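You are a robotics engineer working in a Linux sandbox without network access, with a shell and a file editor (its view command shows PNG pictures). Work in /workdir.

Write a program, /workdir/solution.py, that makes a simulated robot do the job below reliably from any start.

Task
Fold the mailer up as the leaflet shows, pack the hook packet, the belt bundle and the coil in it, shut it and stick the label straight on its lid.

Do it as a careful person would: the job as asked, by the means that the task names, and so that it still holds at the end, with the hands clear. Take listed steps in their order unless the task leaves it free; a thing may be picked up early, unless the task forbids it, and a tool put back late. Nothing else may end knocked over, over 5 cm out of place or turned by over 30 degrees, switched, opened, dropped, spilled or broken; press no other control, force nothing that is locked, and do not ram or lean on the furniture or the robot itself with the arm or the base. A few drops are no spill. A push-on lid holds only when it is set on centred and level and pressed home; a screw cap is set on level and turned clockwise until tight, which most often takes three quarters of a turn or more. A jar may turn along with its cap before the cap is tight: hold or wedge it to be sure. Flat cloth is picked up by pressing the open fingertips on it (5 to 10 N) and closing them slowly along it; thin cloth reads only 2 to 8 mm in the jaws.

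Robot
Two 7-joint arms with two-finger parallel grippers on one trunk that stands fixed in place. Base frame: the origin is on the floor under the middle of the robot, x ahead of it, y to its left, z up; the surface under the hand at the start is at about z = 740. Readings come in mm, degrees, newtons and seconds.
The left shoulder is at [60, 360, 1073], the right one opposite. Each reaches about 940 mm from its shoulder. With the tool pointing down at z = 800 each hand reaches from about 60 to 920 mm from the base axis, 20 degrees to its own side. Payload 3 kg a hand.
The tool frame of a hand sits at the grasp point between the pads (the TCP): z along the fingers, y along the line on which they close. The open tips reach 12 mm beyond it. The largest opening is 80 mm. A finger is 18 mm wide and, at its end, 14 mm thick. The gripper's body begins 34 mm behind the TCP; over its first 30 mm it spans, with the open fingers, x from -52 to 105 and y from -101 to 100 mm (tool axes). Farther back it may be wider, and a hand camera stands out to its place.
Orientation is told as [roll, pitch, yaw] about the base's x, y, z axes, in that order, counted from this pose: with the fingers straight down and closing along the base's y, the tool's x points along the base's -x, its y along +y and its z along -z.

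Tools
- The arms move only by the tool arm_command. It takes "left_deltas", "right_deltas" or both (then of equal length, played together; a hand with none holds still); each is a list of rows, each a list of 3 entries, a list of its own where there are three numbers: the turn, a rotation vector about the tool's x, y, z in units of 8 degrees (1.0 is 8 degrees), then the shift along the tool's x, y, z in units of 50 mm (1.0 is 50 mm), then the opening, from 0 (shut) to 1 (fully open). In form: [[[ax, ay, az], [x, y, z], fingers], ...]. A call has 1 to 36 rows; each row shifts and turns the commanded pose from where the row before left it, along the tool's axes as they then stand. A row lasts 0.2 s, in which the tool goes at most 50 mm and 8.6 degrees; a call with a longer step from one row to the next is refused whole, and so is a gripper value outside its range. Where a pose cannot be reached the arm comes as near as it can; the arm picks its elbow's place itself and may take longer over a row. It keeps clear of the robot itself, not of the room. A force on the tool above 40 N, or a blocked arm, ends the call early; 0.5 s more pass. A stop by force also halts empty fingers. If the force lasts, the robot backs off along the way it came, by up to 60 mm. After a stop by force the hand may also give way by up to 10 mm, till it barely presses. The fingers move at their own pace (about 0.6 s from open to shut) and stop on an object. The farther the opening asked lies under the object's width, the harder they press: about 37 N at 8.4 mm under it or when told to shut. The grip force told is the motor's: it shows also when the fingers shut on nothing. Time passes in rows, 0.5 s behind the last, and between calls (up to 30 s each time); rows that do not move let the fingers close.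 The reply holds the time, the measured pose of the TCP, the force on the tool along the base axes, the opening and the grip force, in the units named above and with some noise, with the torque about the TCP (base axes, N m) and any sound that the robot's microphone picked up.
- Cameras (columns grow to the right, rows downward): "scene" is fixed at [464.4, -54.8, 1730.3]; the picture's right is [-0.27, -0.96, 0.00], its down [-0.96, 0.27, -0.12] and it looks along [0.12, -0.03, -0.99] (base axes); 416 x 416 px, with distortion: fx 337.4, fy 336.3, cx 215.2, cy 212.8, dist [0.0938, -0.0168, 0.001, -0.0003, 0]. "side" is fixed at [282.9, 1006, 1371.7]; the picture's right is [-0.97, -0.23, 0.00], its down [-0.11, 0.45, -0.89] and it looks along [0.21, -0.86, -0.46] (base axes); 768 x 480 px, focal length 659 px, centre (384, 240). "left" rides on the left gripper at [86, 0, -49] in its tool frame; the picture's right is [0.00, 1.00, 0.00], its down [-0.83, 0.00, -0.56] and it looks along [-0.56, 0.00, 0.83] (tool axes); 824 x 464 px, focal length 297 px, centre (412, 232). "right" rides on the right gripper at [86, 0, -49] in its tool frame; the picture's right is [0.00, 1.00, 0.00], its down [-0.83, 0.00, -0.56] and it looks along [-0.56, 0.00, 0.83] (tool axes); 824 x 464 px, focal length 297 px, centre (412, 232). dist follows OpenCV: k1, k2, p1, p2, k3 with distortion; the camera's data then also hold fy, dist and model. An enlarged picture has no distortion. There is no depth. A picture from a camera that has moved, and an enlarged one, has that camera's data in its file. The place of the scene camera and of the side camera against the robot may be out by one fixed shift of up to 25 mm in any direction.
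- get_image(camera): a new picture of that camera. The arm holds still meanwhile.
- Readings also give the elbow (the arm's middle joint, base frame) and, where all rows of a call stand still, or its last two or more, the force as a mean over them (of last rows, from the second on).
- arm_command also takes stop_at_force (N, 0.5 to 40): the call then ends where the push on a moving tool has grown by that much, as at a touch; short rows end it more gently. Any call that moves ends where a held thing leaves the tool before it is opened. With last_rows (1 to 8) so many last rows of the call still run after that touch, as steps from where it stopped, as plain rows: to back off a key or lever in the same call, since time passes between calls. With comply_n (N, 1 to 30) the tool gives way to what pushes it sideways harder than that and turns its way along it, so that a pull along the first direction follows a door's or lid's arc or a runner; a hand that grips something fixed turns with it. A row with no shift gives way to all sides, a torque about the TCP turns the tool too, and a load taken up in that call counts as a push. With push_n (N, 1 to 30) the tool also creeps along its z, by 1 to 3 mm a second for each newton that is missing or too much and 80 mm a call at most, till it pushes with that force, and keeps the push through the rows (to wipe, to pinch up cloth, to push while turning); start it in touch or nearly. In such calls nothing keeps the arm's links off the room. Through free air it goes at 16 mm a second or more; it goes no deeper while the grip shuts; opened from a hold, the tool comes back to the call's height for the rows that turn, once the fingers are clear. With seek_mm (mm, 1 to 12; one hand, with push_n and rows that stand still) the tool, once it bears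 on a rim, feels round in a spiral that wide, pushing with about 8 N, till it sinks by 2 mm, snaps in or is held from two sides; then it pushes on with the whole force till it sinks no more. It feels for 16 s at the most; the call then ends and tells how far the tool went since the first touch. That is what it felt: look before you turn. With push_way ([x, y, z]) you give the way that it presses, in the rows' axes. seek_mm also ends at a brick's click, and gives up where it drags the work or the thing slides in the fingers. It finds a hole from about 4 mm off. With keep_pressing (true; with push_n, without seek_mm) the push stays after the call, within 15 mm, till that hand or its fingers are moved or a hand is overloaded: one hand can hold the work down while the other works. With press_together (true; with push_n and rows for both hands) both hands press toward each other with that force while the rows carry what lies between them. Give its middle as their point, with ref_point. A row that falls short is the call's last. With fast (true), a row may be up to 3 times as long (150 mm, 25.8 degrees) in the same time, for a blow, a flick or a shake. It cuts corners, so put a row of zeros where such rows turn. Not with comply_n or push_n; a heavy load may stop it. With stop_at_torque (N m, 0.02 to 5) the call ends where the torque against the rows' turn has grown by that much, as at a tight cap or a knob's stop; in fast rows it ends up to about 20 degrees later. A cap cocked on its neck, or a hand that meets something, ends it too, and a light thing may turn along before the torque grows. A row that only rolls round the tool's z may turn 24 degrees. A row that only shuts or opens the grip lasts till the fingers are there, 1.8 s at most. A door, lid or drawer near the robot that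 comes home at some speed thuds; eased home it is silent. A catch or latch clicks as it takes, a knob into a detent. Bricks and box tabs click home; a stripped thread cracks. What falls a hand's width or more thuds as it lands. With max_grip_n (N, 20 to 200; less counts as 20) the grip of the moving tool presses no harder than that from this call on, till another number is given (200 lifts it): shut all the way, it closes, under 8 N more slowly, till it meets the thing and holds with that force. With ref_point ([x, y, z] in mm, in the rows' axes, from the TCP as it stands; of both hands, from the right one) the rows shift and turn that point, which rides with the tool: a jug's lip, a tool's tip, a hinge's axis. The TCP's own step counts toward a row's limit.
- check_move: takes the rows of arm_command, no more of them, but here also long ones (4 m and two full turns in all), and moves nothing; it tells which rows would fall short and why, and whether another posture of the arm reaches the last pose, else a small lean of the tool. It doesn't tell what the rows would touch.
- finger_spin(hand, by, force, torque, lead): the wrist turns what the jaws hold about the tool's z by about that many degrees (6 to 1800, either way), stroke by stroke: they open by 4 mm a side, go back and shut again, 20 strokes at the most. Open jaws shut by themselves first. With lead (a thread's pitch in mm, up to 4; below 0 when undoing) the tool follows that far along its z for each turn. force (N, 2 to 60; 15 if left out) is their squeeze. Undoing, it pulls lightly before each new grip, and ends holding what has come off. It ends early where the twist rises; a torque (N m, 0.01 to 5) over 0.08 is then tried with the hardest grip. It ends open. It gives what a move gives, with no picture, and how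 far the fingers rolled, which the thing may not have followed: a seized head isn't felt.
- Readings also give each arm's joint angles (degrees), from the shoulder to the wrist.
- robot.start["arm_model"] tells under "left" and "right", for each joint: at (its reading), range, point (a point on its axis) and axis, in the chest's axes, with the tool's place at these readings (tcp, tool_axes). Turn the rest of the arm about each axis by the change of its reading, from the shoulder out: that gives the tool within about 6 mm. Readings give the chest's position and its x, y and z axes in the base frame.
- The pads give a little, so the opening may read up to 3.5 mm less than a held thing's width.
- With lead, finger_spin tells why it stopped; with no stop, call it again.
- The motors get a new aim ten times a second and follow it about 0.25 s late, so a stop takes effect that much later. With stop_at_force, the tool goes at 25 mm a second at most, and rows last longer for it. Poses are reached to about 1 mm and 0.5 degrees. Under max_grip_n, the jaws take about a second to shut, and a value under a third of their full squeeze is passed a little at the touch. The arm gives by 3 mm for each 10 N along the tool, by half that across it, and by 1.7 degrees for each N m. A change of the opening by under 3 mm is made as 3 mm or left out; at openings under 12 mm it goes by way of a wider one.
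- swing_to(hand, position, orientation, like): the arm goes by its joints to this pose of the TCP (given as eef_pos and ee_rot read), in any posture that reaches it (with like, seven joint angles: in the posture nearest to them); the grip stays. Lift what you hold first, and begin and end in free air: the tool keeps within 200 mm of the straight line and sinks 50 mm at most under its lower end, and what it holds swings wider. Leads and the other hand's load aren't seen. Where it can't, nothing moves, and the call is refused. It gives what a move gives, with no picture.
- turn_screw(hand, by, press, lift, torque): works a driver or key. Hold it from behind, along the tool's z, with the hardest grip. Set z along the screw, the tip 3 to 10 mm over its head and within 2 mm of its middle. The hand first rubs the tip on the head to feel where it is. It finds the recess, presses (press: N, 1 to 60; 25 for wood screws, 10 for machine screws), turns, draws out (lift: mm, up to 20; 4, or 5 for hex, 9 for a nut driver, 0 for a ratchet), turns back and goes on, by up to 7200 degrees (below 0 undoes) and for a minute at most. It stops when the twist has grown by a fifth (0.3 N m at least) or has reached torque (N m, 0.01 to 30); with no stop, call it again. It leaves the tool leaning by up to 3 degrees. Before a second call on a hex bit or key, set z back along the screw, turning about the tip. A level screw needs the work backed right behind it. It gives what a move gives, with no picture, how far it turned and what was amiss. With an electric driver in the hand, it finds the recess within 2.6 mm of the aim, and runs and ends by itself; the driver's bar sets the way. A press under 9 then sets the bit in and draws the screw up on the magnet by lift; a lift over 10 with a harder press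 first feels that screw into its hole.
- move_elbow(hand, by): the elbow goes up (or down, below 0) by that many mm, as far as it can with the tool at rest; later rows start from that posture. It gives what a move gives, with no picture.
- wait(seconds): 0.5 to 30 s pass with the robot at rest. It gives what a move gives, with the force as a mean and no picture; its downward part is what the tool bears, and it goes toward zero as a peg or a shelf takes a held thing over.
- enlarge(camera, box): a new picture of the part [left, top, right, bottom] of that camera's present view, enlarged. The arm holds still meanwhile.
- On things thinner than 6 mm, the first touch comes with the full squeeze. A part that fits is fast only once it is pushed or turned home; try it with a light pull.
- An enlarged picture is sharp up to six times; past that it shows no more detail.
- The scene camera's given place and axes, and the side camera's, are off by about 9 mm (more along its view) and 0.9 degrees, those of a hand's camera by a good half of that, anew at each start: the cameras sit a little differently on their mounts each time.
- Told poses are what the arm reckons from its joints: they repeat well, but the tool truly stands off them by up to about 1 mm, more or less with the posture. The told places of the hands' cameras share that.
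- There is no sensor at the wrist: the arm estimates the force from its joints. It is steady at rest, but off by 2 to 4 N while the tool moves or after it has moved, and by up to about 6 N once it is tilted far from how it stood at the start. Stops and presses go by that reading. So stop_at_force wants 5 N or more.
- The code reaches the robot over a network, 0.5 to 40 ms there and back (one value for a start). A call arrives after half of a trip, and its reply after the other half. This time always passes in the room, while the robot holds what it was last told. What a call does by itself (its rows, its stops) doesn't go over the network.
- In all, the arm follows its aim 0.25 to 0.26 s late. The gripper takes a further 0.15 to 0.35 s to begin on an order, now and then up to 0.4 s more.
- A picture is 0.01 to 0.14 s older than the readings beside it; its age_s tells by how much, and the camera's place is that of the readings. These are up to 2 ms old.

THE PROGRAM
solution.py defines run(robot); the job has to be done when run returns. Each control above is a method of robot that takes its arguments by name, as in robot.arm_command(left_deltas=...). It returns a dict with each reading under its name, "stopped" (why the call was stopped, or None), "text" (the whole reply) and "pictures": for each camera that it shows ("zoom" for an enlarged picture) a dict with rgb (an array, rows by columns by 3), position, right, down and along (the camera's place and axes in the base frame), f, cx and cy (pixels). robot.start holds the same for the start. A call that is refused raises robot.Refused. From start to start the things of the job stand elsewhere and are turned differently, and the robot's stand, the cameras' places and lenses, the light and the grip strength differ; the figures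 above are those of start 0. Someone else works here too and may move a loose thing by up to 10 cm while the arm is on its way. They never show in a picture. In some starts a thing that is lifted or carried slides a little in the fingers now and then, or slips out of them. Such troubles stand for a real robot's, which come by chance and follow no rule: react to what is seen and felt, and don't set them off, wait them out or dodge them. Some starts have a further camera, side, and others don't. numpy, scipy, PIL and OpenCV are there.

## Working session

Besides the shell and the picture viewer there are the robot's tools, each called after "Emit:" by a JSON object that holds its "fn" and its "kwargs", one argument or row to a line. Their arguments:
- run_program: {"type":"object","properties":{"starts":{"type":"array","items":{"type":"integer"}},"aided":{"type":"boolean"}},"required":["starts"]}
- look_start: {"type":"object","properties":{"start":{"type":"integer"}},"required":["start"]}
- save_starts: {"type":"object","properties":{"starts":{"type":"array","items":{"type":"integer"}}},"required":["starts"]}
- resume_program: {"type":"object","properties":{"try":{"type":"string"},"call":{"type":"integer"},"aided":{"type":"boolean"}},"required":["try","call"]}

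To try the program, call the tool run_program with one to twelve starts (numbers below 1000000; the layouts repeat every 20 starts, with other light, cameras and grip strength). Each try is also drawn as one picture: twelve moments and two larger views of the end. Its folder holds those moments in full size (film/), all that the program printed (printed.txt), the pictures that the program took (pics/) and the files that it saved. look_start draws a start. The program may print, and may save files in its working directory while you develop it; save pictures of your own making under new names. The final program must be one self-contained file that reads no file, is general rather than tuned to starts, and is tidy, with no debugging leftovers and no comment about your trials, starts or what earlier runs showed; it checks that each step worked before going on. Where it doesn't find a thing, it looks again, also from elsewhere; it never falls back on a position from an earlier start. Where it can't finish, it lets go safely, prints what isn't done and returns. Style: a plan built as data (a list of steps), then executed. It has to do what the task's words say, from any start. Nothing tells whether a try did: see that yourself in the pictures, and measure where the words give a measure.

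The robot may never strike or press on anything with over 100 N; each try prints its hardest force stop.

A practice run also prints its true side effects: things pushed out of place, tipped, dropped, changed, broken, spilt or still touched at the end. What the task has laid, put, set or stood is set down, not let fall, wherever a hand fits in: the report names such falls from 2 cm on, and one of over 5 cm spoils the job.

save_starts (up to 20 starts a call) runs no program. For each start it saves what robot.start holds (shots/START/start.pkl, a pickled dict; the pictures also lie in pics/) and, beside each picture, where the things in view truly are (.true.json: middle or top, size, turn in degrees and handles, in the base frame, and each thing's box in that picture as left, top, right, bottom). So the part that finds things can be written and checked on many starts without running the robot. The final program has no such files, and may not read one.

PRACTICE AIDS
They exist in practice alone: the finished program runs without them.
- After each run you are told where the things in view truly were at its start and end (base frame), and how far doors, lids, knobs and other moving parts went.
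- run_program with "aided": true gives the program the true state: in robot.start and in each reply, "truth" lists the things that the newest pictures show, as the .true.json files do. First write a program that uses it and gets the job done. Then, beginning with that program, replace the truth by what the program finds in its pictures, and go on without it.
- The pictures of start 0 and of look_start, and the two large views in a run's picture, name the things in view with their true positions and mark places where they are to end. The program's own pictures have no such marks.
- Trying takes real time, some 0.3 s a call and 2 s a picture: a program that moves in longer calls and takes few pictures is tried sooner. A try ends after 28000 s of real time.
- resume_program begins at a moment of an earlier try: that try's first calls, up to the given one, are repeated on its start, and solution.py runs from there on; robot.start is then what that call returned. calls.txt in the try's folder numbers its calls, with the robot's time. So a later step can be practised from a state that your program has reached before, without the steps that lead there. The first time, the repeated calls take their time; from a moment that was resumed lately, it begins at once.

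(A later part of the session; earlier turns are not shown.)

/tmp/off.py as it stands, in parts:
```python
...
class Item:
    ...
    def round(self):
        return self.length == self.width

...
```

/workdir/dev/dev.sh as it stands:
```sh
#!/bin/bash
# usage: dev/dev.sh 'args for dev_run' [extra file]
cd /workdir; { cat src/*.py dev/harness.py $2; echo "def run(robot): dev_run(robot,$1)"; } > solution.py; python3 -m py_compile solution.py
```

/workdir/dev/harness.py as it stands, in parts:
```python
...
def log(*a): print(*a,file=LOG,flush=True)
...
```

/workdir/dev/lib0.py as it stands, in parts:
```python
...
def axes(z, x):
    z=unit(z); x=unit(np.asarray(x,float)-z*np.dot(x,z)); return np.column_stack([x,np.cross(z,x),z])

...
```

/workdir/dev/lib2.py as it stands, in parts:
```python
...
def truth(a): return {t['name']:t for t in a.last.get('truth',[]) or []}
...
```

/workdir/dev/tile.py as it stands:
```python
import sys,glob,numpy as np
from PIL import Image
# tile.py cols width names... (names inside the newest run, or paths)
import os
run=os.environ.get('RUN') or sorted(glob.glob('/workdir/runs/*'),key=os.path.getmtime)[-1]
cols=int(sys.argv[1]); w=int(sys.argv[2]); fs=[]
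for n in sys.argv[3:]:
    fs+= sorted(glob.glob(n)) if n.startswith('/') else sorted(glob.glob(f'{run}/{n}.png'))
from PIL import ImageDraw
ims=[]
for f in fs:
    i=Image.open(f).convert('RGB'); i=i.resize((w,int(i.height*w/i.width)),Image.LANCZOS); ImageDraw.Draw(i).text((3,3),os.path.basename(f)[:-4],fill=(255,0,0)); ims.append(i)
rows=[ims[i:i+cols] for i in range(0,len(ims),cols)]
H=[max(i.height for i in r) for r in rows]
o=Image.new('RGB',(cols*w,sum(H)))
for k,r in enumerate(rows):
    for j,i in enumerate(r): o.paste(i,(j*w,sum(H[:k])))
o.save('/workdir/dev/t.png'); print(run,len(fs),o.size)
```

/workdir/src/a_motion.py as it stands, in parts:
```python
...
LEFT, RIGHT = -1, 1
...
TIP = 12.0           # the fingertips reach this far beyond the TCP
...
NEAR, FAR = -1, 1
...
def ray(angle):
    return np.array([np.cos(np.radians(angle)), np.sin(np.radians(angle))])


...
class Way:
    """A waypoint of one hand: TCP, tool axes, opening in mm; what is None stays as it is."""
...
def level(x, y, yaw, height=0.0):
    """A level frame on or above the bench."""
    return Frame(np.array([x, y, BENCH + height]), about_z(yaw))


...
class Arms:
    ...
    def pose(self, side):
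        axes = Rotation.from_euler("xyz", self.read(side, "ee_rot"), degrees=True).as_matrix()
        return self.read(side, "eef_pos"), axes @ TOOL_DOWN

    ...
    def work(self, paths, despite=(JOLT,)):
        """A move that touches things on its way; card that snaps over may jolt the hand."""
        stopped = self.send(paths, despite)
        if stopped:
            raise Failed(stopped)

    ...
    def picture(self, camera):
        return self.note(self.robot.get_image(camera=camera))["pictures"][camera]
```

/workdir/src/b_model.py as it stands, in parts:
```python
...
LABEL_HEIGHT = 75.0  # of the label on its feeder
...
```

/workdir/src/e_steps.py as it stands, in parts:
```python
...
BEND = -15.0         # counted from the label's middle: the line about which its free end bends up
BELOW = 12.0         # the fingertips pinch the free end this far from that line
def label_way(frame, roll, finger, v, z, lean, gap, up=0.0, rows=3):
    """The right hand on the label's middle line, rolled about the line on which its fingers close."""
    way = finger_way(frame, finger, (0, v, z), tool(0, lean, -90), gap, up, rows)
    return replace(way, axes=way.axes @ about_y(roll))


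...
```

View /workdir/runs/095_start143/film.png

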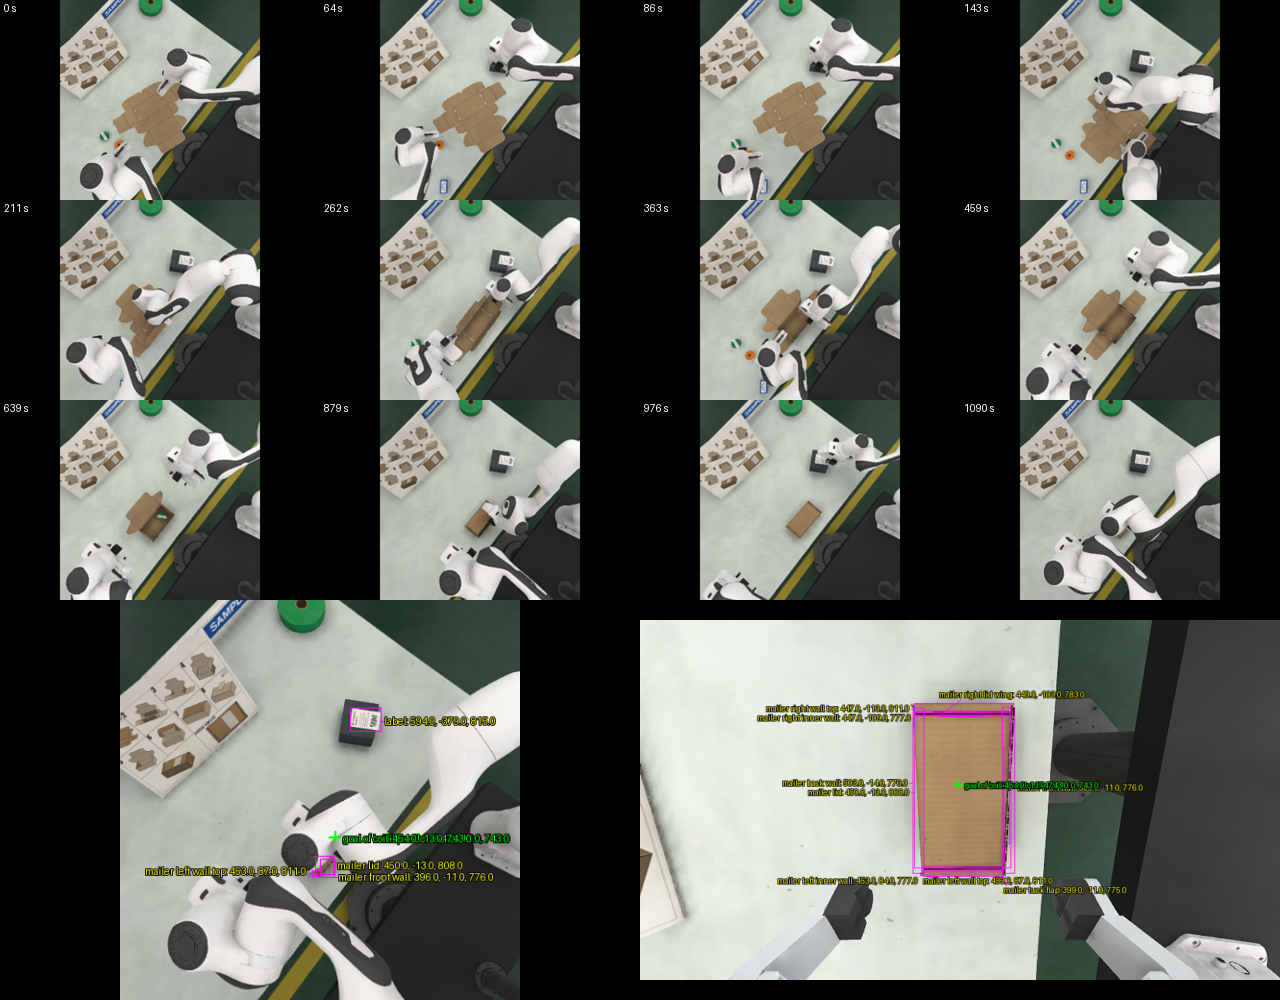

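```bash
cd /workdir; ls runs/095_start143/pics/*.png | tail -24 | xargs -n1 basename | tr '\n' ' '; RUN=/workdir/runs/095_start143 python3 dev/tile.py 2 800 pics/405_right pics/412_right pics/423_right pics/430_right pics/441_right pics/447_right pics/459_right pics/465_right
```

```text
378_right.png 395_left.png 400_left.png 401_right.png 405_right.png 412_right.png 416_left.png 417_right.png 419_right.png 423_right.png 430_right.png 434_left.png 435_right.png 437_right.png 441_right.png 447_right.png 452_left.png 453_right.png 455_right.png 459_right.png 465_right.png 469_left.png 470_right.png 473_right.png /workdir/runs/095_start143 8 (1600, 1800)
```

View /workdir/dev/t.png

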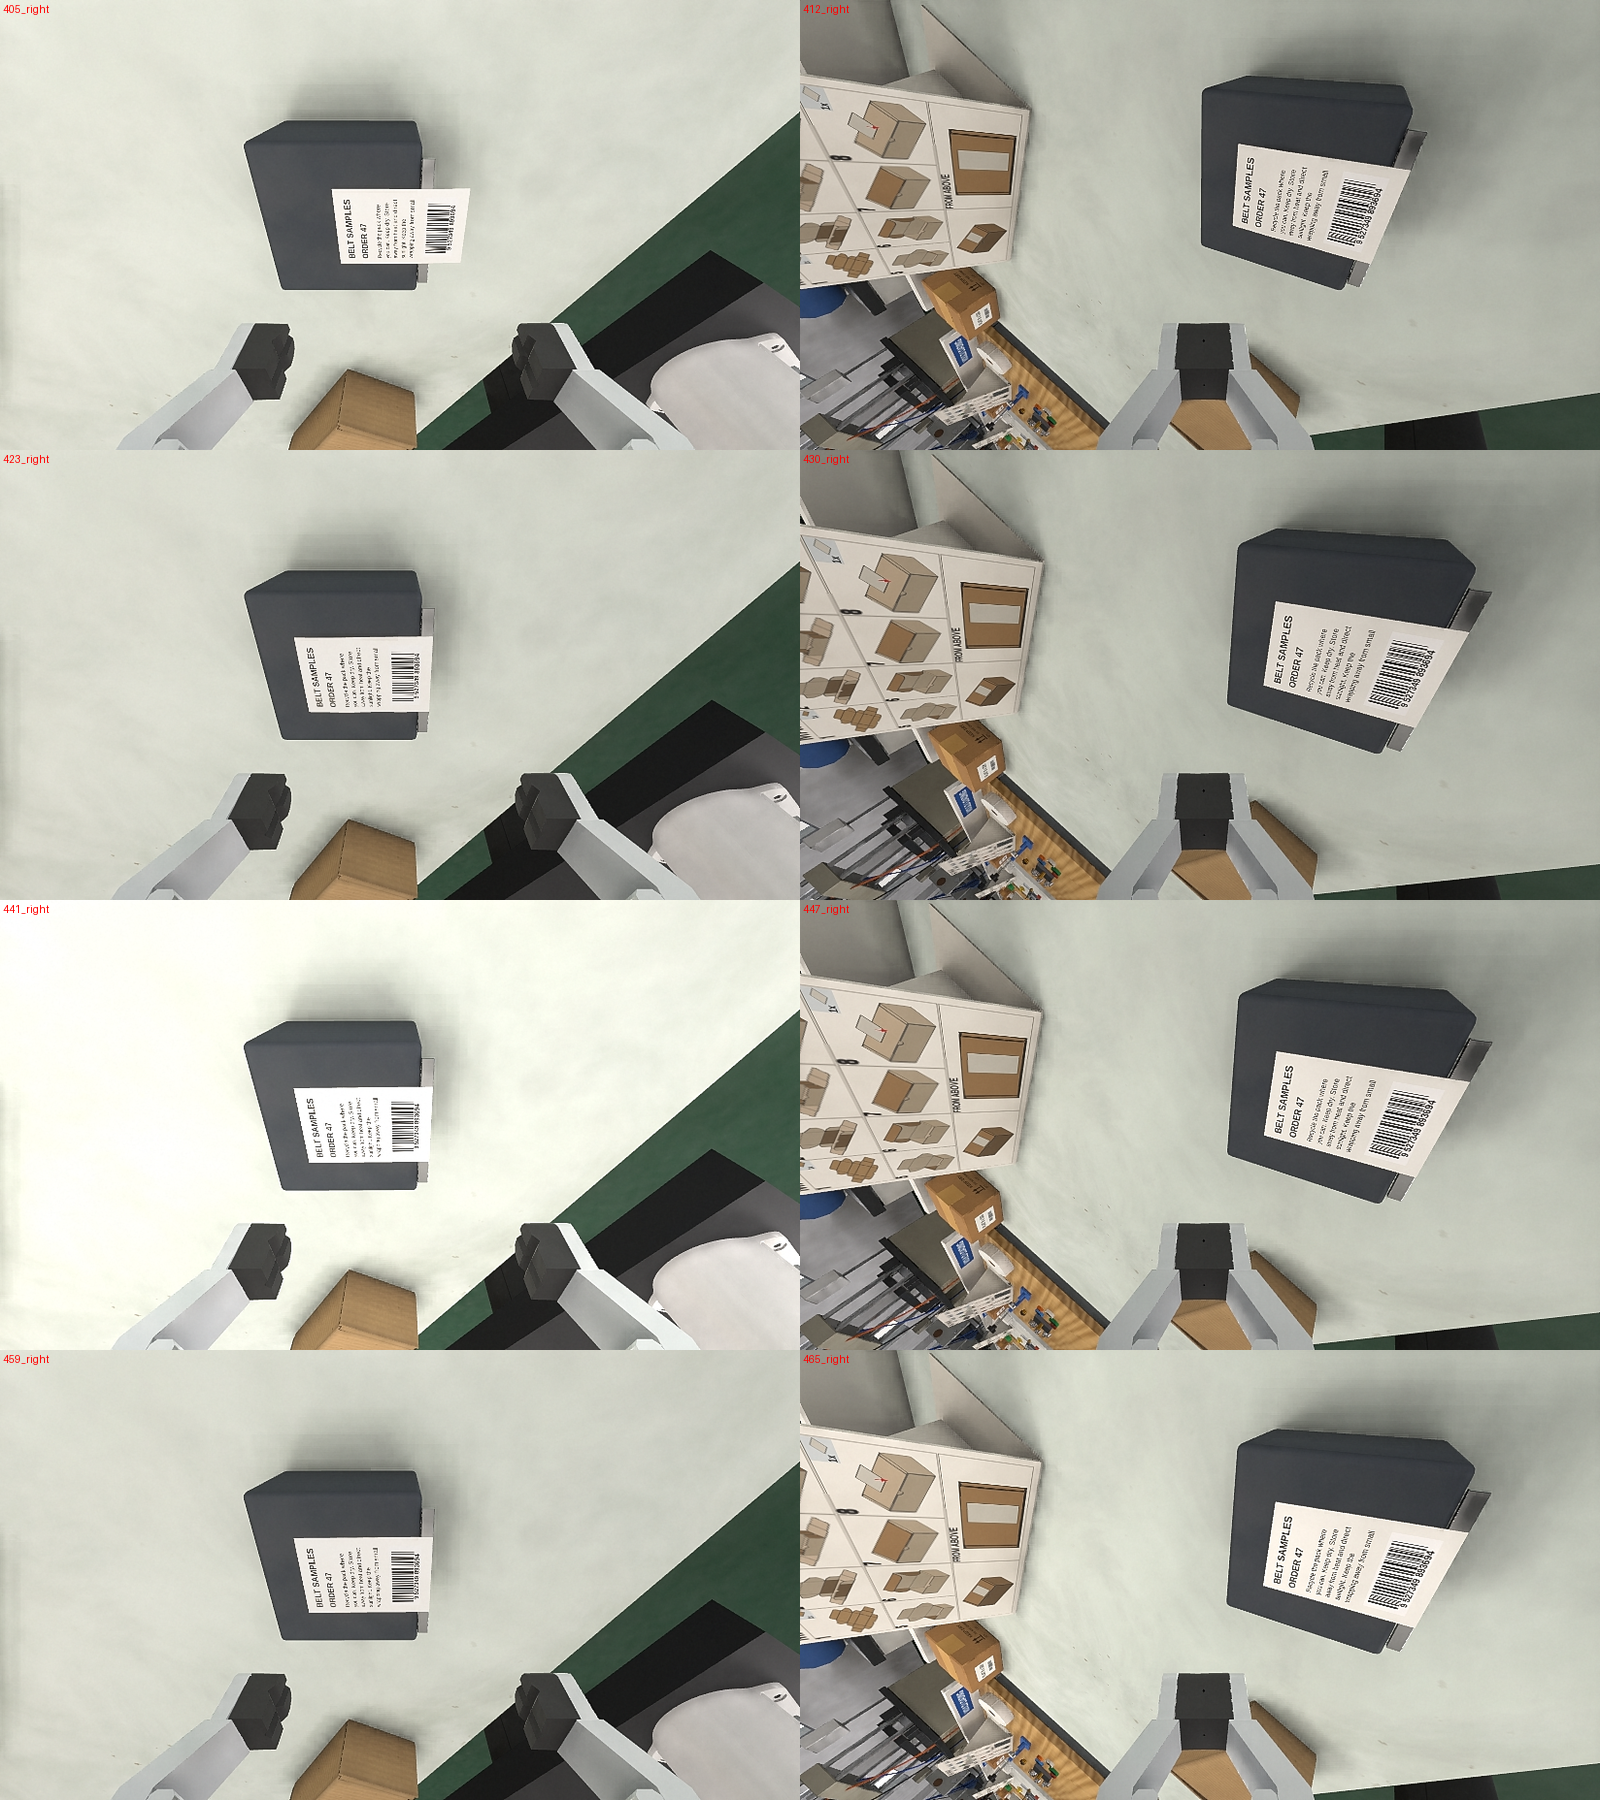

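```bash
cd /workdir; cat dev/harness.py | cut -c1-220; grep -n "class Job" -A32 src/d_job.py; grep -n "class Eyes" -A22 src/c_vision.py; grep -n "def survey" -A36 src/d_job.py
```

```text
# ================================================================ dev harness
import pickle, os, sys, time, inspect, traceback
NAMES={'front':'mailer front wall','back':'mailer back wall','lid':'mailer lid','flap':'mailer tuck flap'}
for _s,_n in HANDS.items():
    for _k,_v in (('wing','lid wing'),('front ear','front ear'),('back ear','back ear'),('outer','outer wall'),('top','wall top'),('inner','inner wall')): NAMES[_k,_s]='mailer %s %s'%(_n,_v)
def short(k): return k[:2] if isinstance(k,str) else 'LR'[k[1]>0]+''.join(w[0] for w in k[0].split())
LOG=None
def log(*a): print(*a,file=LOG,flush=True)
def tfolds(R,age=1e9): return {k:R.truth[n]['now'] for k,n in NAMES.items() if n in R.truth and R.last['time']-R.truth[n]['at']<=age}
def ftext(f): return ' '.join('%s=%.0f'%(short(k),v) for k,v in f.items() if abs(v)>1.5)
def where():
    fs=[f for f in inspect.stack(0)[2:] if f.function not in('call','play','visit','swing','send','work','travel','note','picture','view','run','carry_out','<listcomp>','<dictcomp>','keep','_run_code','_run_module_code',
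    return '/'.join('%s:%d'%(f.function,f.lineno) if i==0 else f.function for i,f in enumerate(fs[:2]))
class Rec:
    def __init__(self,robot,first=0):
        self.r=robot; self.start=robot.start; self.Refused=robot.Refused; self.n=first; self.tag='start'; self.truth={}; self.last=dict(robot.start); self.keep(robot.start); self.job=None; self.FAKE=hasattr(robot,'FAKE')
    def keep(self,reply):
        self.last.update(reply)
        for t in reply.get('truth') or []: self.truth[t['name']]=dict(t,at=self.last['time'])
    def __getattr__(self,name):
        f=getattr(self.r,name)
        def call(**k):
            self.n+=1; reply=f(**k); self.keep(reply); w=where()
            if self.FAKE: self.r.mark(w,self.tag); return reply
            if name not in('get_image','enlarge','check_move'):
                pickle.dump(dict(n=self.n,name=name,where=w,args=k,reply={k_:v for k_,v in reply.items() if k_ not in('pictures','truth')},aim=dict(self.job.arms.aim),truth={t['name']:t for t in reply.get('truth') or []}
            if name in('get_image','enlarge'):
                os.makedirs('v',exist_ok=True); j=self.job
                pickle.dump(dict(pic=list(reply['pictures'].values())[0],camera=k['camera'],tag=self.tag,where=w,truth=dict(self.truth),last={k:v for k,v in self.last.items() if k not in('pictures','arm_model','truth')},
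                    state=None if j is None else dict(mount=j.eyes.mount,cast=j.eyes.cast,doubts=dict(j.doubts),folds=j.mailer and dict(j.mailer.folds),frame=j.mailer and [*j.mailer.frame.origin,j.mailer.frame.yaw])),ope
            elif name!='check_move':
                o='%3d %5.1f %s'%(self.n,self.last['time'],w)
                for s,h in HANDS.items():
                    if h+'_deltas' in k or k.get('hand')==h or abs(np.array(reply[h+'_contact_force'])).max()>6:
                        o+=' %s%s w%.1f'%('LR'[s>0],str(np.round(reply[h+'_contact_force']).astype(int).tolist()).replace(' ',''),reply[h+'_width'])
                        if self.job and name=="arm_command" and (mm:=norm(np.array(reply[h+"_eef_pos"])-self.job.arms.aim[s][0]))>1.8: o+=" m%.0f"%mm
                        q=reply[h+'_joint angles']
                        if abs(q[2])>45 or abs(q[4])>70 or q[5]<12: o+=' J%s'%str(np.round(q).astype(int).tolist()).replace(' ','')
                m=self.truth.get('mailer')
                if m and m['at']==self.last['time']: o+=' >%d,%d,%d y%.0f t%d'%(*m['centre'],m['yaw'],m['tilt'])
                ch={k_:v for k_,v in tfolds(self,0).items() if abs(v-self.seen.get(k_,0))>1.9}; self.seen.update(ch)
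                log(o,' '.join('%s=%.0f'%(short(k_),v) for k_,v in ch.items()),*[l[:150] for l in reply['text'].split('\n') if not l.startswith(('left_','right_','left j','right j','chest','time','stops'))])
            return reply
        return call
    seen={}
def joints(a): log('   J',[a.read(s,'joint angles').round().astype(int).tolist() for s in HANDS])
def dev_run(robot,first=0,last=99,state=None,truth_folds=True,truth_pose=False,after=None,go=None,before=None):
    global LOG
    LOG=open('log.txt','w'); t0=time.time(); saved=state and pickle.load(open('/workdir/runs/'+state,'rb'))
    R=Rec(robot,saved['n'] if saved else 0); job=R.job=Job(R)
    if saved:
        thaw=lambda v: Frame(v[1],v[2]) if isinstance(v,tuple) and v[:1]==('F',) else v
        for k,v in saved['job'].items(): setattr(job,k,thaw(v))
        job.mailer=Mailer(thaw(saved['frame']),saved['folds']); job.items={i:thaw(saved['items'][i.name]) for i in ITEMS}; job.packed={i for i in ITEMS if i.name in saved['packed']}
        job.eyes.mount,job.eyes.cast=saved['eyes'][:2]; R.truth={**saved['truth'],**R.truth}; first=go or saved['next']
    find=Job.find_mailer
    def find_mailer(job,views):
        guess=dict(job.mailer.folds); doubts=dict(job.doubts); t=time.time()
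        fit=job.eyes.mailer
        shares=[]
        def spy(*a,**k): r=fit(*a,**k); shares.append(round(float(r[1]),2)); return r
        job.eyes.mailer=spy; ok=find(job,views); del job.eyes.mailer
        m=R.truth.get('mailer'); F=job.mailer.frame; tf=tfolds(R)
        log('LOOK',ok,shares,'%.1fs'%(time.time()-t),'at',np.round([*F.origin[:2],F.yaw],1).tolist(),*(['off',np.round([*(F.origin[:2]-m['centre'][:2]),wrap(F.yaw-m['yaw'])],1).tolist(),'tilt',m['tilt'],'|',' '.join('%s 
        joints(job.arms)
        if m and truth_folds:
            job.mailer.folds={**job.mailer.folds,**tfolds(R,6)}; job.doubts={}
            if truth_pose or not ok or norm(F.origin[:2]-m['centre'][:2])>5: job.mailer.frame=level(*m['centre'][:2],m['yaw']); log('  pose from truth')
            return True
        return ok
    if R.FAKE: robot.patch(globals(),job)
    else: Job.find_mailer=find_mailer
    em=Eyes.mailer
    def mailer_(e,views,guess,doubts,*a):
        r=em(e,views,guess,doubts,*a)
        if list(doubts)==['flap'] and len(views)==1: log('FLAPCHECK %.0f share %.2f'%(r[0].angle('flap'),r[1]))
        return r
    if not R.FAKE: Eyes.mailer=mailer_
    lo=Eyes.label_on
    def label_on(*a): r=lo(*a); log('LABEL_ON',r); return r
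    if not R.FAKE: Eyes.label_on=label_on
    import builtins
    globals()['print']=lambda *a,**k: builtins.print(*a,**k) if 'file' in k else (builtins.print(*a,**k),log('!!',*a))
    try:
        if before: before(job,R)
        for index,step in enumerate(PLAN):
            if not first<=index<=last: continue
            R.tag=step.name; log('== %d %s'%(index,step.name)); carry_out(job,step)
            if index==0:
                log('edge',job.edge,'back',job.back,'spot',job.spot,'mount',{s:np.round(m,1).tolist() for s,m in job.eyes.mount.items()})
                for n,F in [(i.name,f) for i,f in job.items.items()]+[('label',job.label)]:
                    if n in R.truth: log('  ',n,np.round([*(F.origin[:2]-R.truth[n]['centre'][:2]),wrap(F.yaw-R.truth[n]['yaw'],180)],1).tolist())
            for i in ITEMS+[None]:
                n=i.name if i else 'label'
                if n in R.truth and (step.name.startswith(('pack the','keep the','move the','shut')) and i or 'label' in step.name and not i): log('  ',n,R.truth[n]['centre'],R.truth[n]['yaw'],R.truth[n]['tilt'],'believe
            freeze=lambda v: ('F',v.origin,v.axes) if isinstance(v,Frame) else v
            pickle.dump(dict(n=R.n,next=index+1,job={k:freeze(v) for k,v in vars(job).items() if k not in('arms','eyes','mailer','items','packed')},frame=freeze(job.mailer.frame),folds=job.mailer.folds,items={i.name:free
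            log('-- saved s%d at call %d, real %.0f s'%(index,R.n,time.time()-t0))
        if after: after(job,R)
        print('ok to step',min(last,len(PLAN)-1))
    except (Failed,robot.Refused) as f:
        print('GAVE UP at',R.tag,':',f); job.let_go()
    except Exception:
        log(traceback.format_exc()); raise
25:class Job:
26-    """What is known of the bench and of the things on it."""
27-
28-    def __init__(self, robot):
29-        self.arms = Arms(robot)
30-        self.eyes = Eyes(self.arms)
31-        self.mailer = self.label = self.feeder = None
32-        self.items, self.packed, self.doubts, self.earlier = {}, set(), {}, []
33-        self.stop_height = 0.6   # of a fingertip that backs the flat card's edge; lowered if it slips over
34-        self.edge = self.back = self.bare = self.spot = None
35-        self.locked, self.label_slid = set(), 0.0
36-        self.shut = self.labelled = False
37-
38-    @property
39-    def place(self):
40-        """Where the mailer is worked on."""
41-        return level(*self.spot, -90)
42-
43-    @property
44-    def flat_place(self):
45-        """The same as long as the lid lies flat and needs room."""
46-        return level(min(self.spot[0], max(self.back - 300, self.edge + 70)), self.spot[1], -90)
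47-
48-    @property
49-    def edge_place(self):
50-        return level(self.edge - OVERHANG + 122, self.spot[1], -90)
51-
52-    def expect(self, folds, doubt=12.0):
53-        """Notes what creases should now be like; the next look measures them."""
54-        self.mailer.folds.update(folds)
55-        self.doubts.update(dict.fromkeys(folds, doubt))
56-
57-    def settle(self, creases):
205:class Eyes:
206-    """Takes pictures with the hands' cameras and finds things in them."""
207-
208-    def __init__(self, arms):
209-        self.arms = arms
210-        self.mount = {side: np.zeros(6) for side in HANDS}
211-        self.cast = {}
212-
213-    def view(self, side):
214-        picture = self.arms.picture(HANDS[side])
215-        if side not in self.cast:
216-            rgb = np.asarray(picture["rgb"], np.float32).reshape(-1, 3)
217-            pale = (rgb.sum(axis=1) > np.median(rgb.sum(axis=1))) & (rgb.min(axis=1) > 0.72 * rgb.max(axis=1))
218-            self.cast[side] = np.median(rgb[pale], axis=0)
219-        parts = [Frame(*self.arms.pose(hand)).point(part) for hand in HANDS
220-                 for part in hand_parts(self.arms.width(hand))[:4 if hand == side else None]]
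221-        return View(picture, side, self.cast[side], self.mount[side], parts)
222-
223-    def blank(self, views):
224-        """The flat blank, wherever it lies."""
225-        card = merged([view.from_above(view.shows(CARD_COLOUR), BENCH + CARD) for view in views])
226-        outlines = [outline for *_, outline in PANELS.values()]
227-        x, y, yaw, agreement = best_match(2 * card - 1, [(outlines, 1)], range(-180, 180, 4))
127:def survey(job):
128-    """Finds the blank, the things to pack, the label and the bounds of the free bench."""
129-    eyes, views = job.eyes, []
130-    for count, (x, y, camera, tilt) in enumerate(SURVEY, 1):
131-        views += job.views({side: lookout(level(x, -side * y, 0), (0, 0, 0), -side * camera, tilt, 420)
132-                            for side in HANDS})
133-        blank = count >= 3 and eyes.blank(views)
134-        job.mailer = blank and eyes.calibrate(views, blank)
135-        if job.mailer:
136-            job.edge, job.bare = eyes.front_edge(views), eyes.bare(views)
137-            job.label = eyes.label(views, job.edge)
138-            job.items = {item: eyes.item(views, item) for item in ITEMS}
139-            if job.label and all(job.items.values()):
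140-                job.back = eyes.back_limit(views, job.mailer, job.items.values())
141-                job.feeder = job.label.point(np.insert(along_outline(FEEDER, 20)[0], 2, 0, axis=1))
142-                job.spot = choose_spot(job)
143-                return
144-    raise Failed("not everything was found")
145-
146-
147-def choose_spot(job):
148-    """A work place near the middle at which blank and hands keep clear of the feeder and the left arm has room."""
149-    def cost(spot):
150-        job.spot = spot
151-        return (job.crowding(job.place, HAND_ZONES, 15) + job.crowding(job.edge_place, BLANK_ZONES)
152-                + job.crowding(job.flat_place, BLANK_ZONES) + 0.2 * abs(spot[0] - 480) + 0.1 * abs(spot[1])
153-                + max(0, 500 - norm(spot - SHOULDERS[LEFT][:2])) + 3 * max(0, spot[0] + 210 - job.back))
154-
155-    nearest = max(460, job.edge + 115)
156-    return min(((x, y) for x in nearest + np.arange(0, 80, 10) for y in range(-20, 220, 10)), key=cost)
157-
158-
159-def choose_lid_spot(job):
160-    """The same for the folded box, which needs less room, while the hands have to reach farther for its lid."""
161-    nearest = max(450, job.edge + 85)
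162-    return min(((x, y) for x in nearest + np.arange(0, 40, 10) for y in range(-10, 220, 10)),
163-               key=lambda spot: job.crowding(level(*spot, -90), BOX_ZONES) + 0.1 * norm(np.subtract(spot, (465, -10))))
```

```bash
cd /workdir; grep -l "still on the feeder" runs/*/printed.txt runs/*/log.txt 2>/dev/null; for f in $(grep -l "still on the feeder" runs/*/log.txt); do echo "## $f"; grep -B8 -A1 "still on the feeder" $f | sed -E 's/J\[[^]]*\] ?//g' | grep -v "^   J" | cut -c1-170 | head -14; done
```

```text
runs/080_start31/printed.txt
runs/084_start39/printed.txt
runs/095_start143/printed.txt
runs/080_start31/log.txt
runs/084_start39/log.txt
## runs/080_start31/log.txt
342 856.4  R[0,2,1] w77.7 >455,48,741 y-92 t0 
343 858.3 stick_label:1608 L[1,-2,1] w80.0 >455,48,741 y-92 t0 
344 860.3 views:880/peel_label R[-1,3,1] w77.7 >455,48,741 y-92 t0 
346 864.5 peel_label:1565/stick_label R[-1,0,1] w63.8 >455,48,741 y-92 t0 
347 868.4 peel_label:1566/stick_label R[-1,0,0] w63.8 >455,48,741 y-92 t0 
348 871.4 peel_label:1567/stick_label R[-2,2,1] w31.6 >455,48,741 y-92 t0 
349 874.5 peel_label:1568/stick_label R[-2,2,1] w0.0 >455,48,741 y-92 t0 
350 877.9 peel_label:1569/stick_label R[-2,0,-1] w0.0 >455,48,741 y-92 t0 
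!! Trouble at 'stick the label on': the label is still on the feeder
352 881.2 let_go:931 R[-2,0,-1] w30.0 >455,48,741 y-92 t0 
## runs/084_start39/log.txt
344 846.4  R[-1,-3,-1] w78.4 >448,-13,741 y-92 t0 
345 848.3 stick_label:1658 L[-1,0,0] w80.1 >448,-13,741 y-92 t0 
346 851.0 views:890/seen_from R[-1,0,2] w78.4 >448,-13,741 y-92 t0 
348 857.4 peel_label:1614/stick_label R[0,-2,1] w64.4 >448,-13,741 y-92 t0 
349 861.3 peel_label:1615/stick_label R[2,-1,-1] w64.4 >448,-13,741 y-92 t0 
350 865.1 peel_label:1616/stick_label R[2,-1,-1] w32.5 >448,-13,741 y-92 t0 
351 868.2 peel_label:1617/stick_label R[2,-1,-1] w0.0 >448,-13,741 y-92 t0 
352 871.5 peel_label:1618/stick_label R[1,-1,0] w0.0 >448,-13,741 y-92 t0 
!! Trouble at 'stick the label on': the label is still on the feeder
354 877.1 let_go:941 R[1,-1,0] w30.0 >448,-13,741 y-92 t0 
--
361 885.8  R[-1,-1,1] w80.1 >448,-13,741 y-92 t0 
362 887.7 stick_label:1658 L[-1,-1,0] w80.1 >448,-13,741 y-92 t0 
363 891.5 views:890/seen_from R[-1,0,-1] w80.1 >448,-13,741 y-92 t0 
```

```bash
cd /workdir; grep -n "class Way" -A22 src/a_motion.py; grep -n "def finger_way" -A12 src/*.py | cut -d- -f3-; grep -n "    def send" -A48 src/a_motion.py; grep -n "    def work" -A14 src/a_motion.py; grep -n "^LABEL\|^FEEDER" src/*.py; cat runs/095_start143/pics/412_right.json
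```

```text
92:class Way:
93-    """A waypoint of one hand: TCP, tool axes, opening in mm; what is None stays as it is."""
94-    point: np.ndarray = None
95-    axes: np.ndarray = None
96-    gap: float = None
97-    rows: int = 1
98-
99-    def back(self, distance):
100-        """This waypoint drawn back along the fingers."""
101-        return replace(self, point=self.point - distance * self.axes[:, 2])
102-
103-
104-@dataclass
105-class Frame:
106-    """A place with axes of its own."""
107-    origin: np.ndarray
108-    axes: np.ndarray
109-
110-    @property
111-    def yaw(self):
112-        return heading(self.axes[:, 0])
113-
114-    def point(self, local):
src/a_motion.py:162:def finger_way(frame, finger, local, axes, gap, up=0.0, rows=1):
    """Places the inner face of the finger on the side -1 or 1 of the frame's second axis, `up` above its tip."""
    return frame.way(local, axes, gap, at=(0, finger * np.sign(axes[1, 1]) * gap / 2, TIP - up), rows=rows)


# ---------------------------------------------------------------- arms

def eased(length, top, gentle):
    """Shares of a stretch for its rows: short steps at both ends, none over `top`."""
    count = 1
    while True:
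        rank = np.minimum(np.arange(count) + 1.4, np.arange(count)[::-1] + 1.0)
        steps = np.minimum(top, gentle * rank ** 1.2)
259:    def send(self, paths, despite=(), **options):
260-        """Plays the paths, going on a few times after stops of the given kinds; gives the reason if it ends early."""
261-        rows, resumed = self.poses(paths), 0
262-        while count := max(map(len, rows.values())):
263-            resting = {side: [(*self.aim[side], self.gap[side])] * count for side in HANDS}
264-            stopped = self.play({side: poses[:36] for side, poses in rows.items()}, **options)
265-            if not stopped:
266-                rows = {side: poses[36:] for side, poses in rows.items()}
267-            elif resumed < (10 if self.lost_touch(stopped) else 3 * any(kind in stopped for kind in despite)):
268-                rows, done, resumed = {**resting, **rows}, int(re.search(r"row (\d+)", stopped)[1]), resumed + 1
269-                rejoin = self.poses({side: [Way(*poses[done - 1], rows=4)] for side, poses in rows.items()})
270-                rows = {side: rejoin[side] + poses[done:] for side, poses in rows.items()}
271-            else:
272-                return stopped
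273-        return None
274-
275-    def work(self, paths, despite=(JOLT,)):
276-        """A move that touches things on its way; card that snaps over may jolt the hand."""
277-        stopped = self.send(paths, despite)
278-        if stopped:
279-            raise Failed(stopped)
280-
281-    def travel(self, paths):
282-        """A move that ends in free air, where the hands have to arrive."""
283-        self.work({side: [uncramped(side, way) for way in path] for side, path in paths.items()}, despite=())
284-        goals = {side: Way(*self.aim[side]) for side in paths}
285-        for attempt in range(3):
286-            late = [side for side in paths if self.miss(side) > 1.8]
287-            if not late:
288-                return
289-            if attempt:
290-                self.aim.update({side: self.pose(side) for side in late})
291-            self.work({side: [goals[side], Way()] for side in late}, despite=())
292-        if any(self.miss(side) > 4 for side in paths):
293-            raise Failed("a hand did not get where it was sent")
294-
295-    def swing(self, side, posture):
296-        """Goes to the hand's aim by the joints, in the posture nearest to the given one."""
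297-        point, axes = self.aim[side]
298-        angles = Rotation.from_matrix(axes @ TOOL_DOWN).as_euler("xyz", degrees=True)
299-        with suppress(self.robot.Refused):
300-            self.note(self.robot.swing_to(hand=HANDS[side], position=point.tolist(),
301-                                          orientation=angles.tolist(), like=list(posture)))
302-
303-    def visit(self, ways):
304-        """Goes to waypoints high over the bench; an arm that has wound itself up swings there anew."""
305-        ways = {side: uncramped(side, way) for side, way in ways.items()}
306-        self.send({side: [way, Way()] for side, way in ways.items()})
307-        for side, way in ways.items():
275:    def work(self, paths, despite=(JOLT,)):
276-        """A move that touches things on its way; card that snaps over may jolt the hand."""
277-        stopped = self.send(paths, despite)
278-        if stopped:
279-            raise Failed(stopped)
280-
281-    def travel(self, paths):
282-        """A move that ends in free air, where the hands have to arrive."""
283-        self.work({side: [uncramped(side, way) for way in path] for side, path in paths.items()}, despite=())
284-        goals = {side: Way(*self.aim[side]) for side in paths}
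285-        for attempt in range(3):
286-            late = [side for side in paths if self.miss(side) > 1.8]
287-            if not late:
288-                return
289-            if attempt:
src/b_model.py:166:LABEL = Body([rectangle(30, 45)], 0.0, 3.0)
src/b_model.py:167:LABEL_HEIGHT = 75.0  # of the label on its feeder
src/b_model.py:168:FEEDER = np.array(both_halves([(30, -45), (60, -21), (60, 97)]), float)   # with the label, in the label's frame
src/e_steps.py:396:LABEL_PLACE = (20.0, 1.5, BOX_HEIGHT)   # right of the middle of the lid, as on the leaflet
{"position": [621.7, -460.9, 978.5], "right": [-0.7658, -0.44, -0.469], "down": [-0.6406, 0.5869, 0.4953], "along": [0.0574, 0.6797, -0.7312], "f": 296.7, "cx": 412.0, "cy": 232.0, "age_s": 0.038}
```

```bash
cd /workdir; cat > dev/e10.py <<'E'
def label_from_hand(job):
    arms=job.arms; p,A=arms.pose(RIGHT)
    def res(x):
        w=label_way(level(x[0],x[1],x[2],LABEL_HEIGHT),x[3],NEAR,-58,30,28,46,TIP)
        return np.r_[w.point-p,100*Rotation.from_matrix(w.axes@A.T).as_rotvec()]
    s=least_squares(res,[572,-390,-60,0]); log('fit',s.x,np.round(s.fun,2))
    return level(*s.x[:3],LABEL_HEIGHT),min((0,15,25,35,45),key=lambda r:abs(r-s.x[3]))
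def shot(job,R,what):
    job.arms.picture('right'); t=R.truth.get('label'); log('   ',what,t and (t['centre'],t['yaw'],t['tilt'],t.get('size')))
def peel_test(job,R):
    arms=job.arms; label,roll=label_from_hand(job); lean=28
    pinch = (BEND, 0) + (BELOW + TIP) * ray(90 + lean); ready = pinch + 8 * ray(180 + lean); short=0
    def way(v, z, gap=46, rows=3): return label_way(label, roll, NEAR, v, z, lean, gap, TIP, rows)
    w=way(-58,30); arms.aim[RIGHT]=(w.point,w.axes); arms.gap[RIGHT]=46
    shot(job,R,'start')
    arms.work({RIGHT: [way(v - short, z) for v, z in ((-58, 12), (-58, -7), (-44, -7), (-44, 0), (-42.5, 8), (-40, 15))] + [way(-36, 19.5), way(*ready)]})
    shot(job,R,'ready')
    arms.work({RIGHT: [way(*ready, gap) for gap in (38, 31, 24, 16)] + [Way(rows=2)]})
    shot(job,R,'16')
    arms.work({RIGHT: [Way(gap=gap, rows=2) for gap in (8, 0)] + [Way(rows=4)]})
    shot(job,R,'shut')
    for w in (way(-14, 43, 0, 4), way(2, 68, 0, 4), way(30, 120, 0, 6)):
        arms.work({RIGHT:[w]}); shot(job,R,'up')
E
dev/dev.sh 'first=99,before=peel_test' dev/e10.py
```

```text
(no output)
```

Emit:
{"fn": "resume_program", "kwargs": {
  "try": "095_start143",
  "call": 358,
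  "aided": true
}}

```text
start 143: the program ran to its end; ended at 934 s after 13 calls; force stops 0; side effects: sample label is still touched; picture: runs/096_start143/film.png
truly, at the start (base frame, mm): mailer middle [570.0, -25.0, 741.0], turned 71.0 degrees; hook packet middle [390.0, 428.0, 748.0], turned 131.0 degrees; mailer inside top [566.0, -24.0, 743.0], turned 71.0 degrees; belt bundle middle [669.0, 289.0, 748.0], turned 164.0 degrees; coil middle [565.0, 273.0, 748.0], turned 50.0 degrees; label middle [572.0, -390.0, 815.0], turned -60.0 degrees; mailer left outer wall middle [525.0, -155.0, 741.0], turned to -0.0 degrees (shut 90.0, open 0.0); mailer left wall top middle [512.0, -191.0, 741.0], turned to 0.0 degrees (shut 90.0, open 0.0); mailer left inner wall middle [500.0, -226.0, 741.0], turned to 0.0 degrees (shut 90.0, open 0.0); mailer left front ear middle [611.0, -171.0, 741.0], turned to -0.0 degrees (shut 90.0, open 0.0); mailer left back ear middle [447.0, -113.0, 741.0], turned to 0.0 degrees (shut 90.0, open 0.0); label feeder middle [605.0, -371.0, 777.0], turned -60.0 degrees; mailer front wall middle [653.0, -54.0, 741.0], turned to 0.0 degrees (shut 90.0, open 0.0); mailer back wall middle [486.0, 4.0, 741.0], turned to -0.0 degrees (shut 90.0, open 0.0); mailer left lid wing middle [366.0, -78.0, 741.0], turned to 0.0 degrees (shut 90.0, open 0.0); mailer right lid wing middle [443.0, 144.0, 741.0], turned to 0.0 degrees (shut 90.0, open 0.0)
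truly, at the end (base frame, mm): mailer middle [450.0, -13.0, 741.0], turned -92.0 degrees; hook packet middle [452.0, -17.0, 751.0], turned 178.0 degrees; mailer inside top [454.0, -13.0, 743.0], turned -92.0 degrees; belt bundle middle [450.0, -66.0, 751.0], turned -151.0 degrees; coil middle [454.0, 39.0, 751.0], turned 93.0 degrees; label middle [613.0, -367.0, 901.0], turned -60.0 degrees; label feeder middle [605.0, -371.0, 777.0], turned -60.0 degrees; mailer right wall top middle [447.0, -113.0, 811.0], turned to 83.2 degrees (shut 90.0, open 0.0); mailer right back ear middle [477.0, -114.0, 774.0], turned to 89.5 degrees (shut 90.0, open 0.0); mailer right outer wall middle [447.0, -116.0, 776.0], turned to 89.6 degrees (shut 90.0, open 0.0); mailer right inner wall middle [447.0, -109.0, 777.0], turned to 96.2 degrees (shut 90.0, open 0.0); mailer right lid wing middle [449.0, -103.0, 783.0], turned to 94.5 degrees (shut 90.0, open 0.0); mailer right front ear middle [417.0, -112.0, 775.0], turned to 89.5 degrees (shut 90.0, open 0.0); mailer left wall top middle [453.0, 87.0, 811.0], turned to 84.8 degrees (shut 90.0, open 0.0); mailer left outer wall middle [453.0, 91.0, 776.0], turned to 89.6 degrees (shut 90.0, open 0.0); mailer back wall middle [503.0, -14.0, 776.0], turned to 91.1 degrees (shut 90.0, open 0.0)
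truly, parts that move: mailer left outer wall turns from 90 (shut) to 0 (open) degrees: -0 at the start, -0.9 to 90.4 on the way, 89.6 at the end; mailer left wall top turns from 90 (shut) to 0 (open) degrees: 0 at the start, 0 to 99.1 on the way, 84.8 at the end; mailer left inner wall turns from 90 (shut) to 0 (open) degrees: 0 at the start, 0 to 109.7 on the way, 94.6 at the end; mailer left front ear turns from 90 (shut) to 0 (open) degrees: -0 at the start, -0 to 162.5 on the way, 89.5 at the end; mailer left back ear turns from 90 (shut) to 0 (open) degrees: 0 at the start, -65.6 to 149.7 on the way, 89.5 at the end; mailer front wall turns from 90 (shut) to 0 (open) degrees: 0 at the start, 0 to 125.6 on the way, 89.3 at the end; mailer back wall turns from 90 (shut) to 0 (open) degrees: -0 at the start, -0.3 to 92.6 on the way, 91.1 at the end; mailer left lid wing turns from 90 (shut) to 0 (open) degrees: 0 at the start, -2.1 to 160.7 on the way, 94.5 at the end
ok to step 19
```

```bash
cd /workdir; cut -c1-170 runs/096_start143/log.txt; RUN=/workdir/runs/096_start143 python3 dev/tile.py 2 800 $(cd runs/096_start143; ls pics/*right.png | tail -7 | sed 's/.png//')
```

```text
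fit [ 5.72890596e+02 -3.89637610e+02 -6.01468291e+01  1.13256973e-01] [ 0.   0.   0.1  0.  -0.   0. ]
    start ([572.0, -390.0, 815.0], -60.0, 0, [60.0, 90.0, 0.0])
  2 923.7 peel_test:1981 R[-2,-2,0] w45.8 J[-97,78,74,140,-102,43,-74] >450,-13,741 y-92 t0 ba=91 li=91 Lt=85 Rw=94 Rfe=90 Rbe=90 Ro=90 Rt=83 Ri=96
    ready ([577.0, -387.0, 826.0], -60.0, 0, [60.0, 90.0, 0.0])
  4 927.0 peel_test:1983 R[0,0,0] w15.8 J[-99,77,73,141,-103,42,-74] >450,-13,741 y-92 t0 Lo=90
    16 ([577.0, -387.0, 826.0], -60.0, 0, [60.0, 90.0, 0.0])
  6 929.8 peel_test:1985 R[0,-1,0] w0.4 J[-99,77,73,141,-103,42,-74] >450,-13,741 y-92 t0 
    shut ([579.0, -386.0, 829.0], -60.0, 0, [60.0, 90.0, 0.0])
  8 931.2 peel_test:1988 R[-1,0,-1] w0.4 J[-98,77,77,141,-100,44,-74] >450,-13,741 y-92 t0 
    up ([588.0, -381.0, 840.0], -60.0, 33, [60.0, 90.0, 0.0])
 10 932.6 peel_test:1988 R[0,0,-1] w0.4 J[-96,76,80,139,-96,46,-74] >450,-13,741 y-92 t0 
    up ([594.0, -378.0, 852.0], -60.0, 57, [60.0, 90.0, 0.0])
 12 934.4 peel_test:1988 R[1,1,-2] w0.4 J[-93,75,87,136,-89,50,-75] >450,-13,741 y-92 t0 
    up ([613.0, -367.0, 901.0], -60.0, 65, [60.0, 90.0, 0.0])
!! ok to step 19
/workdir/runs/096_start143 7 (1600, 1800)
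```

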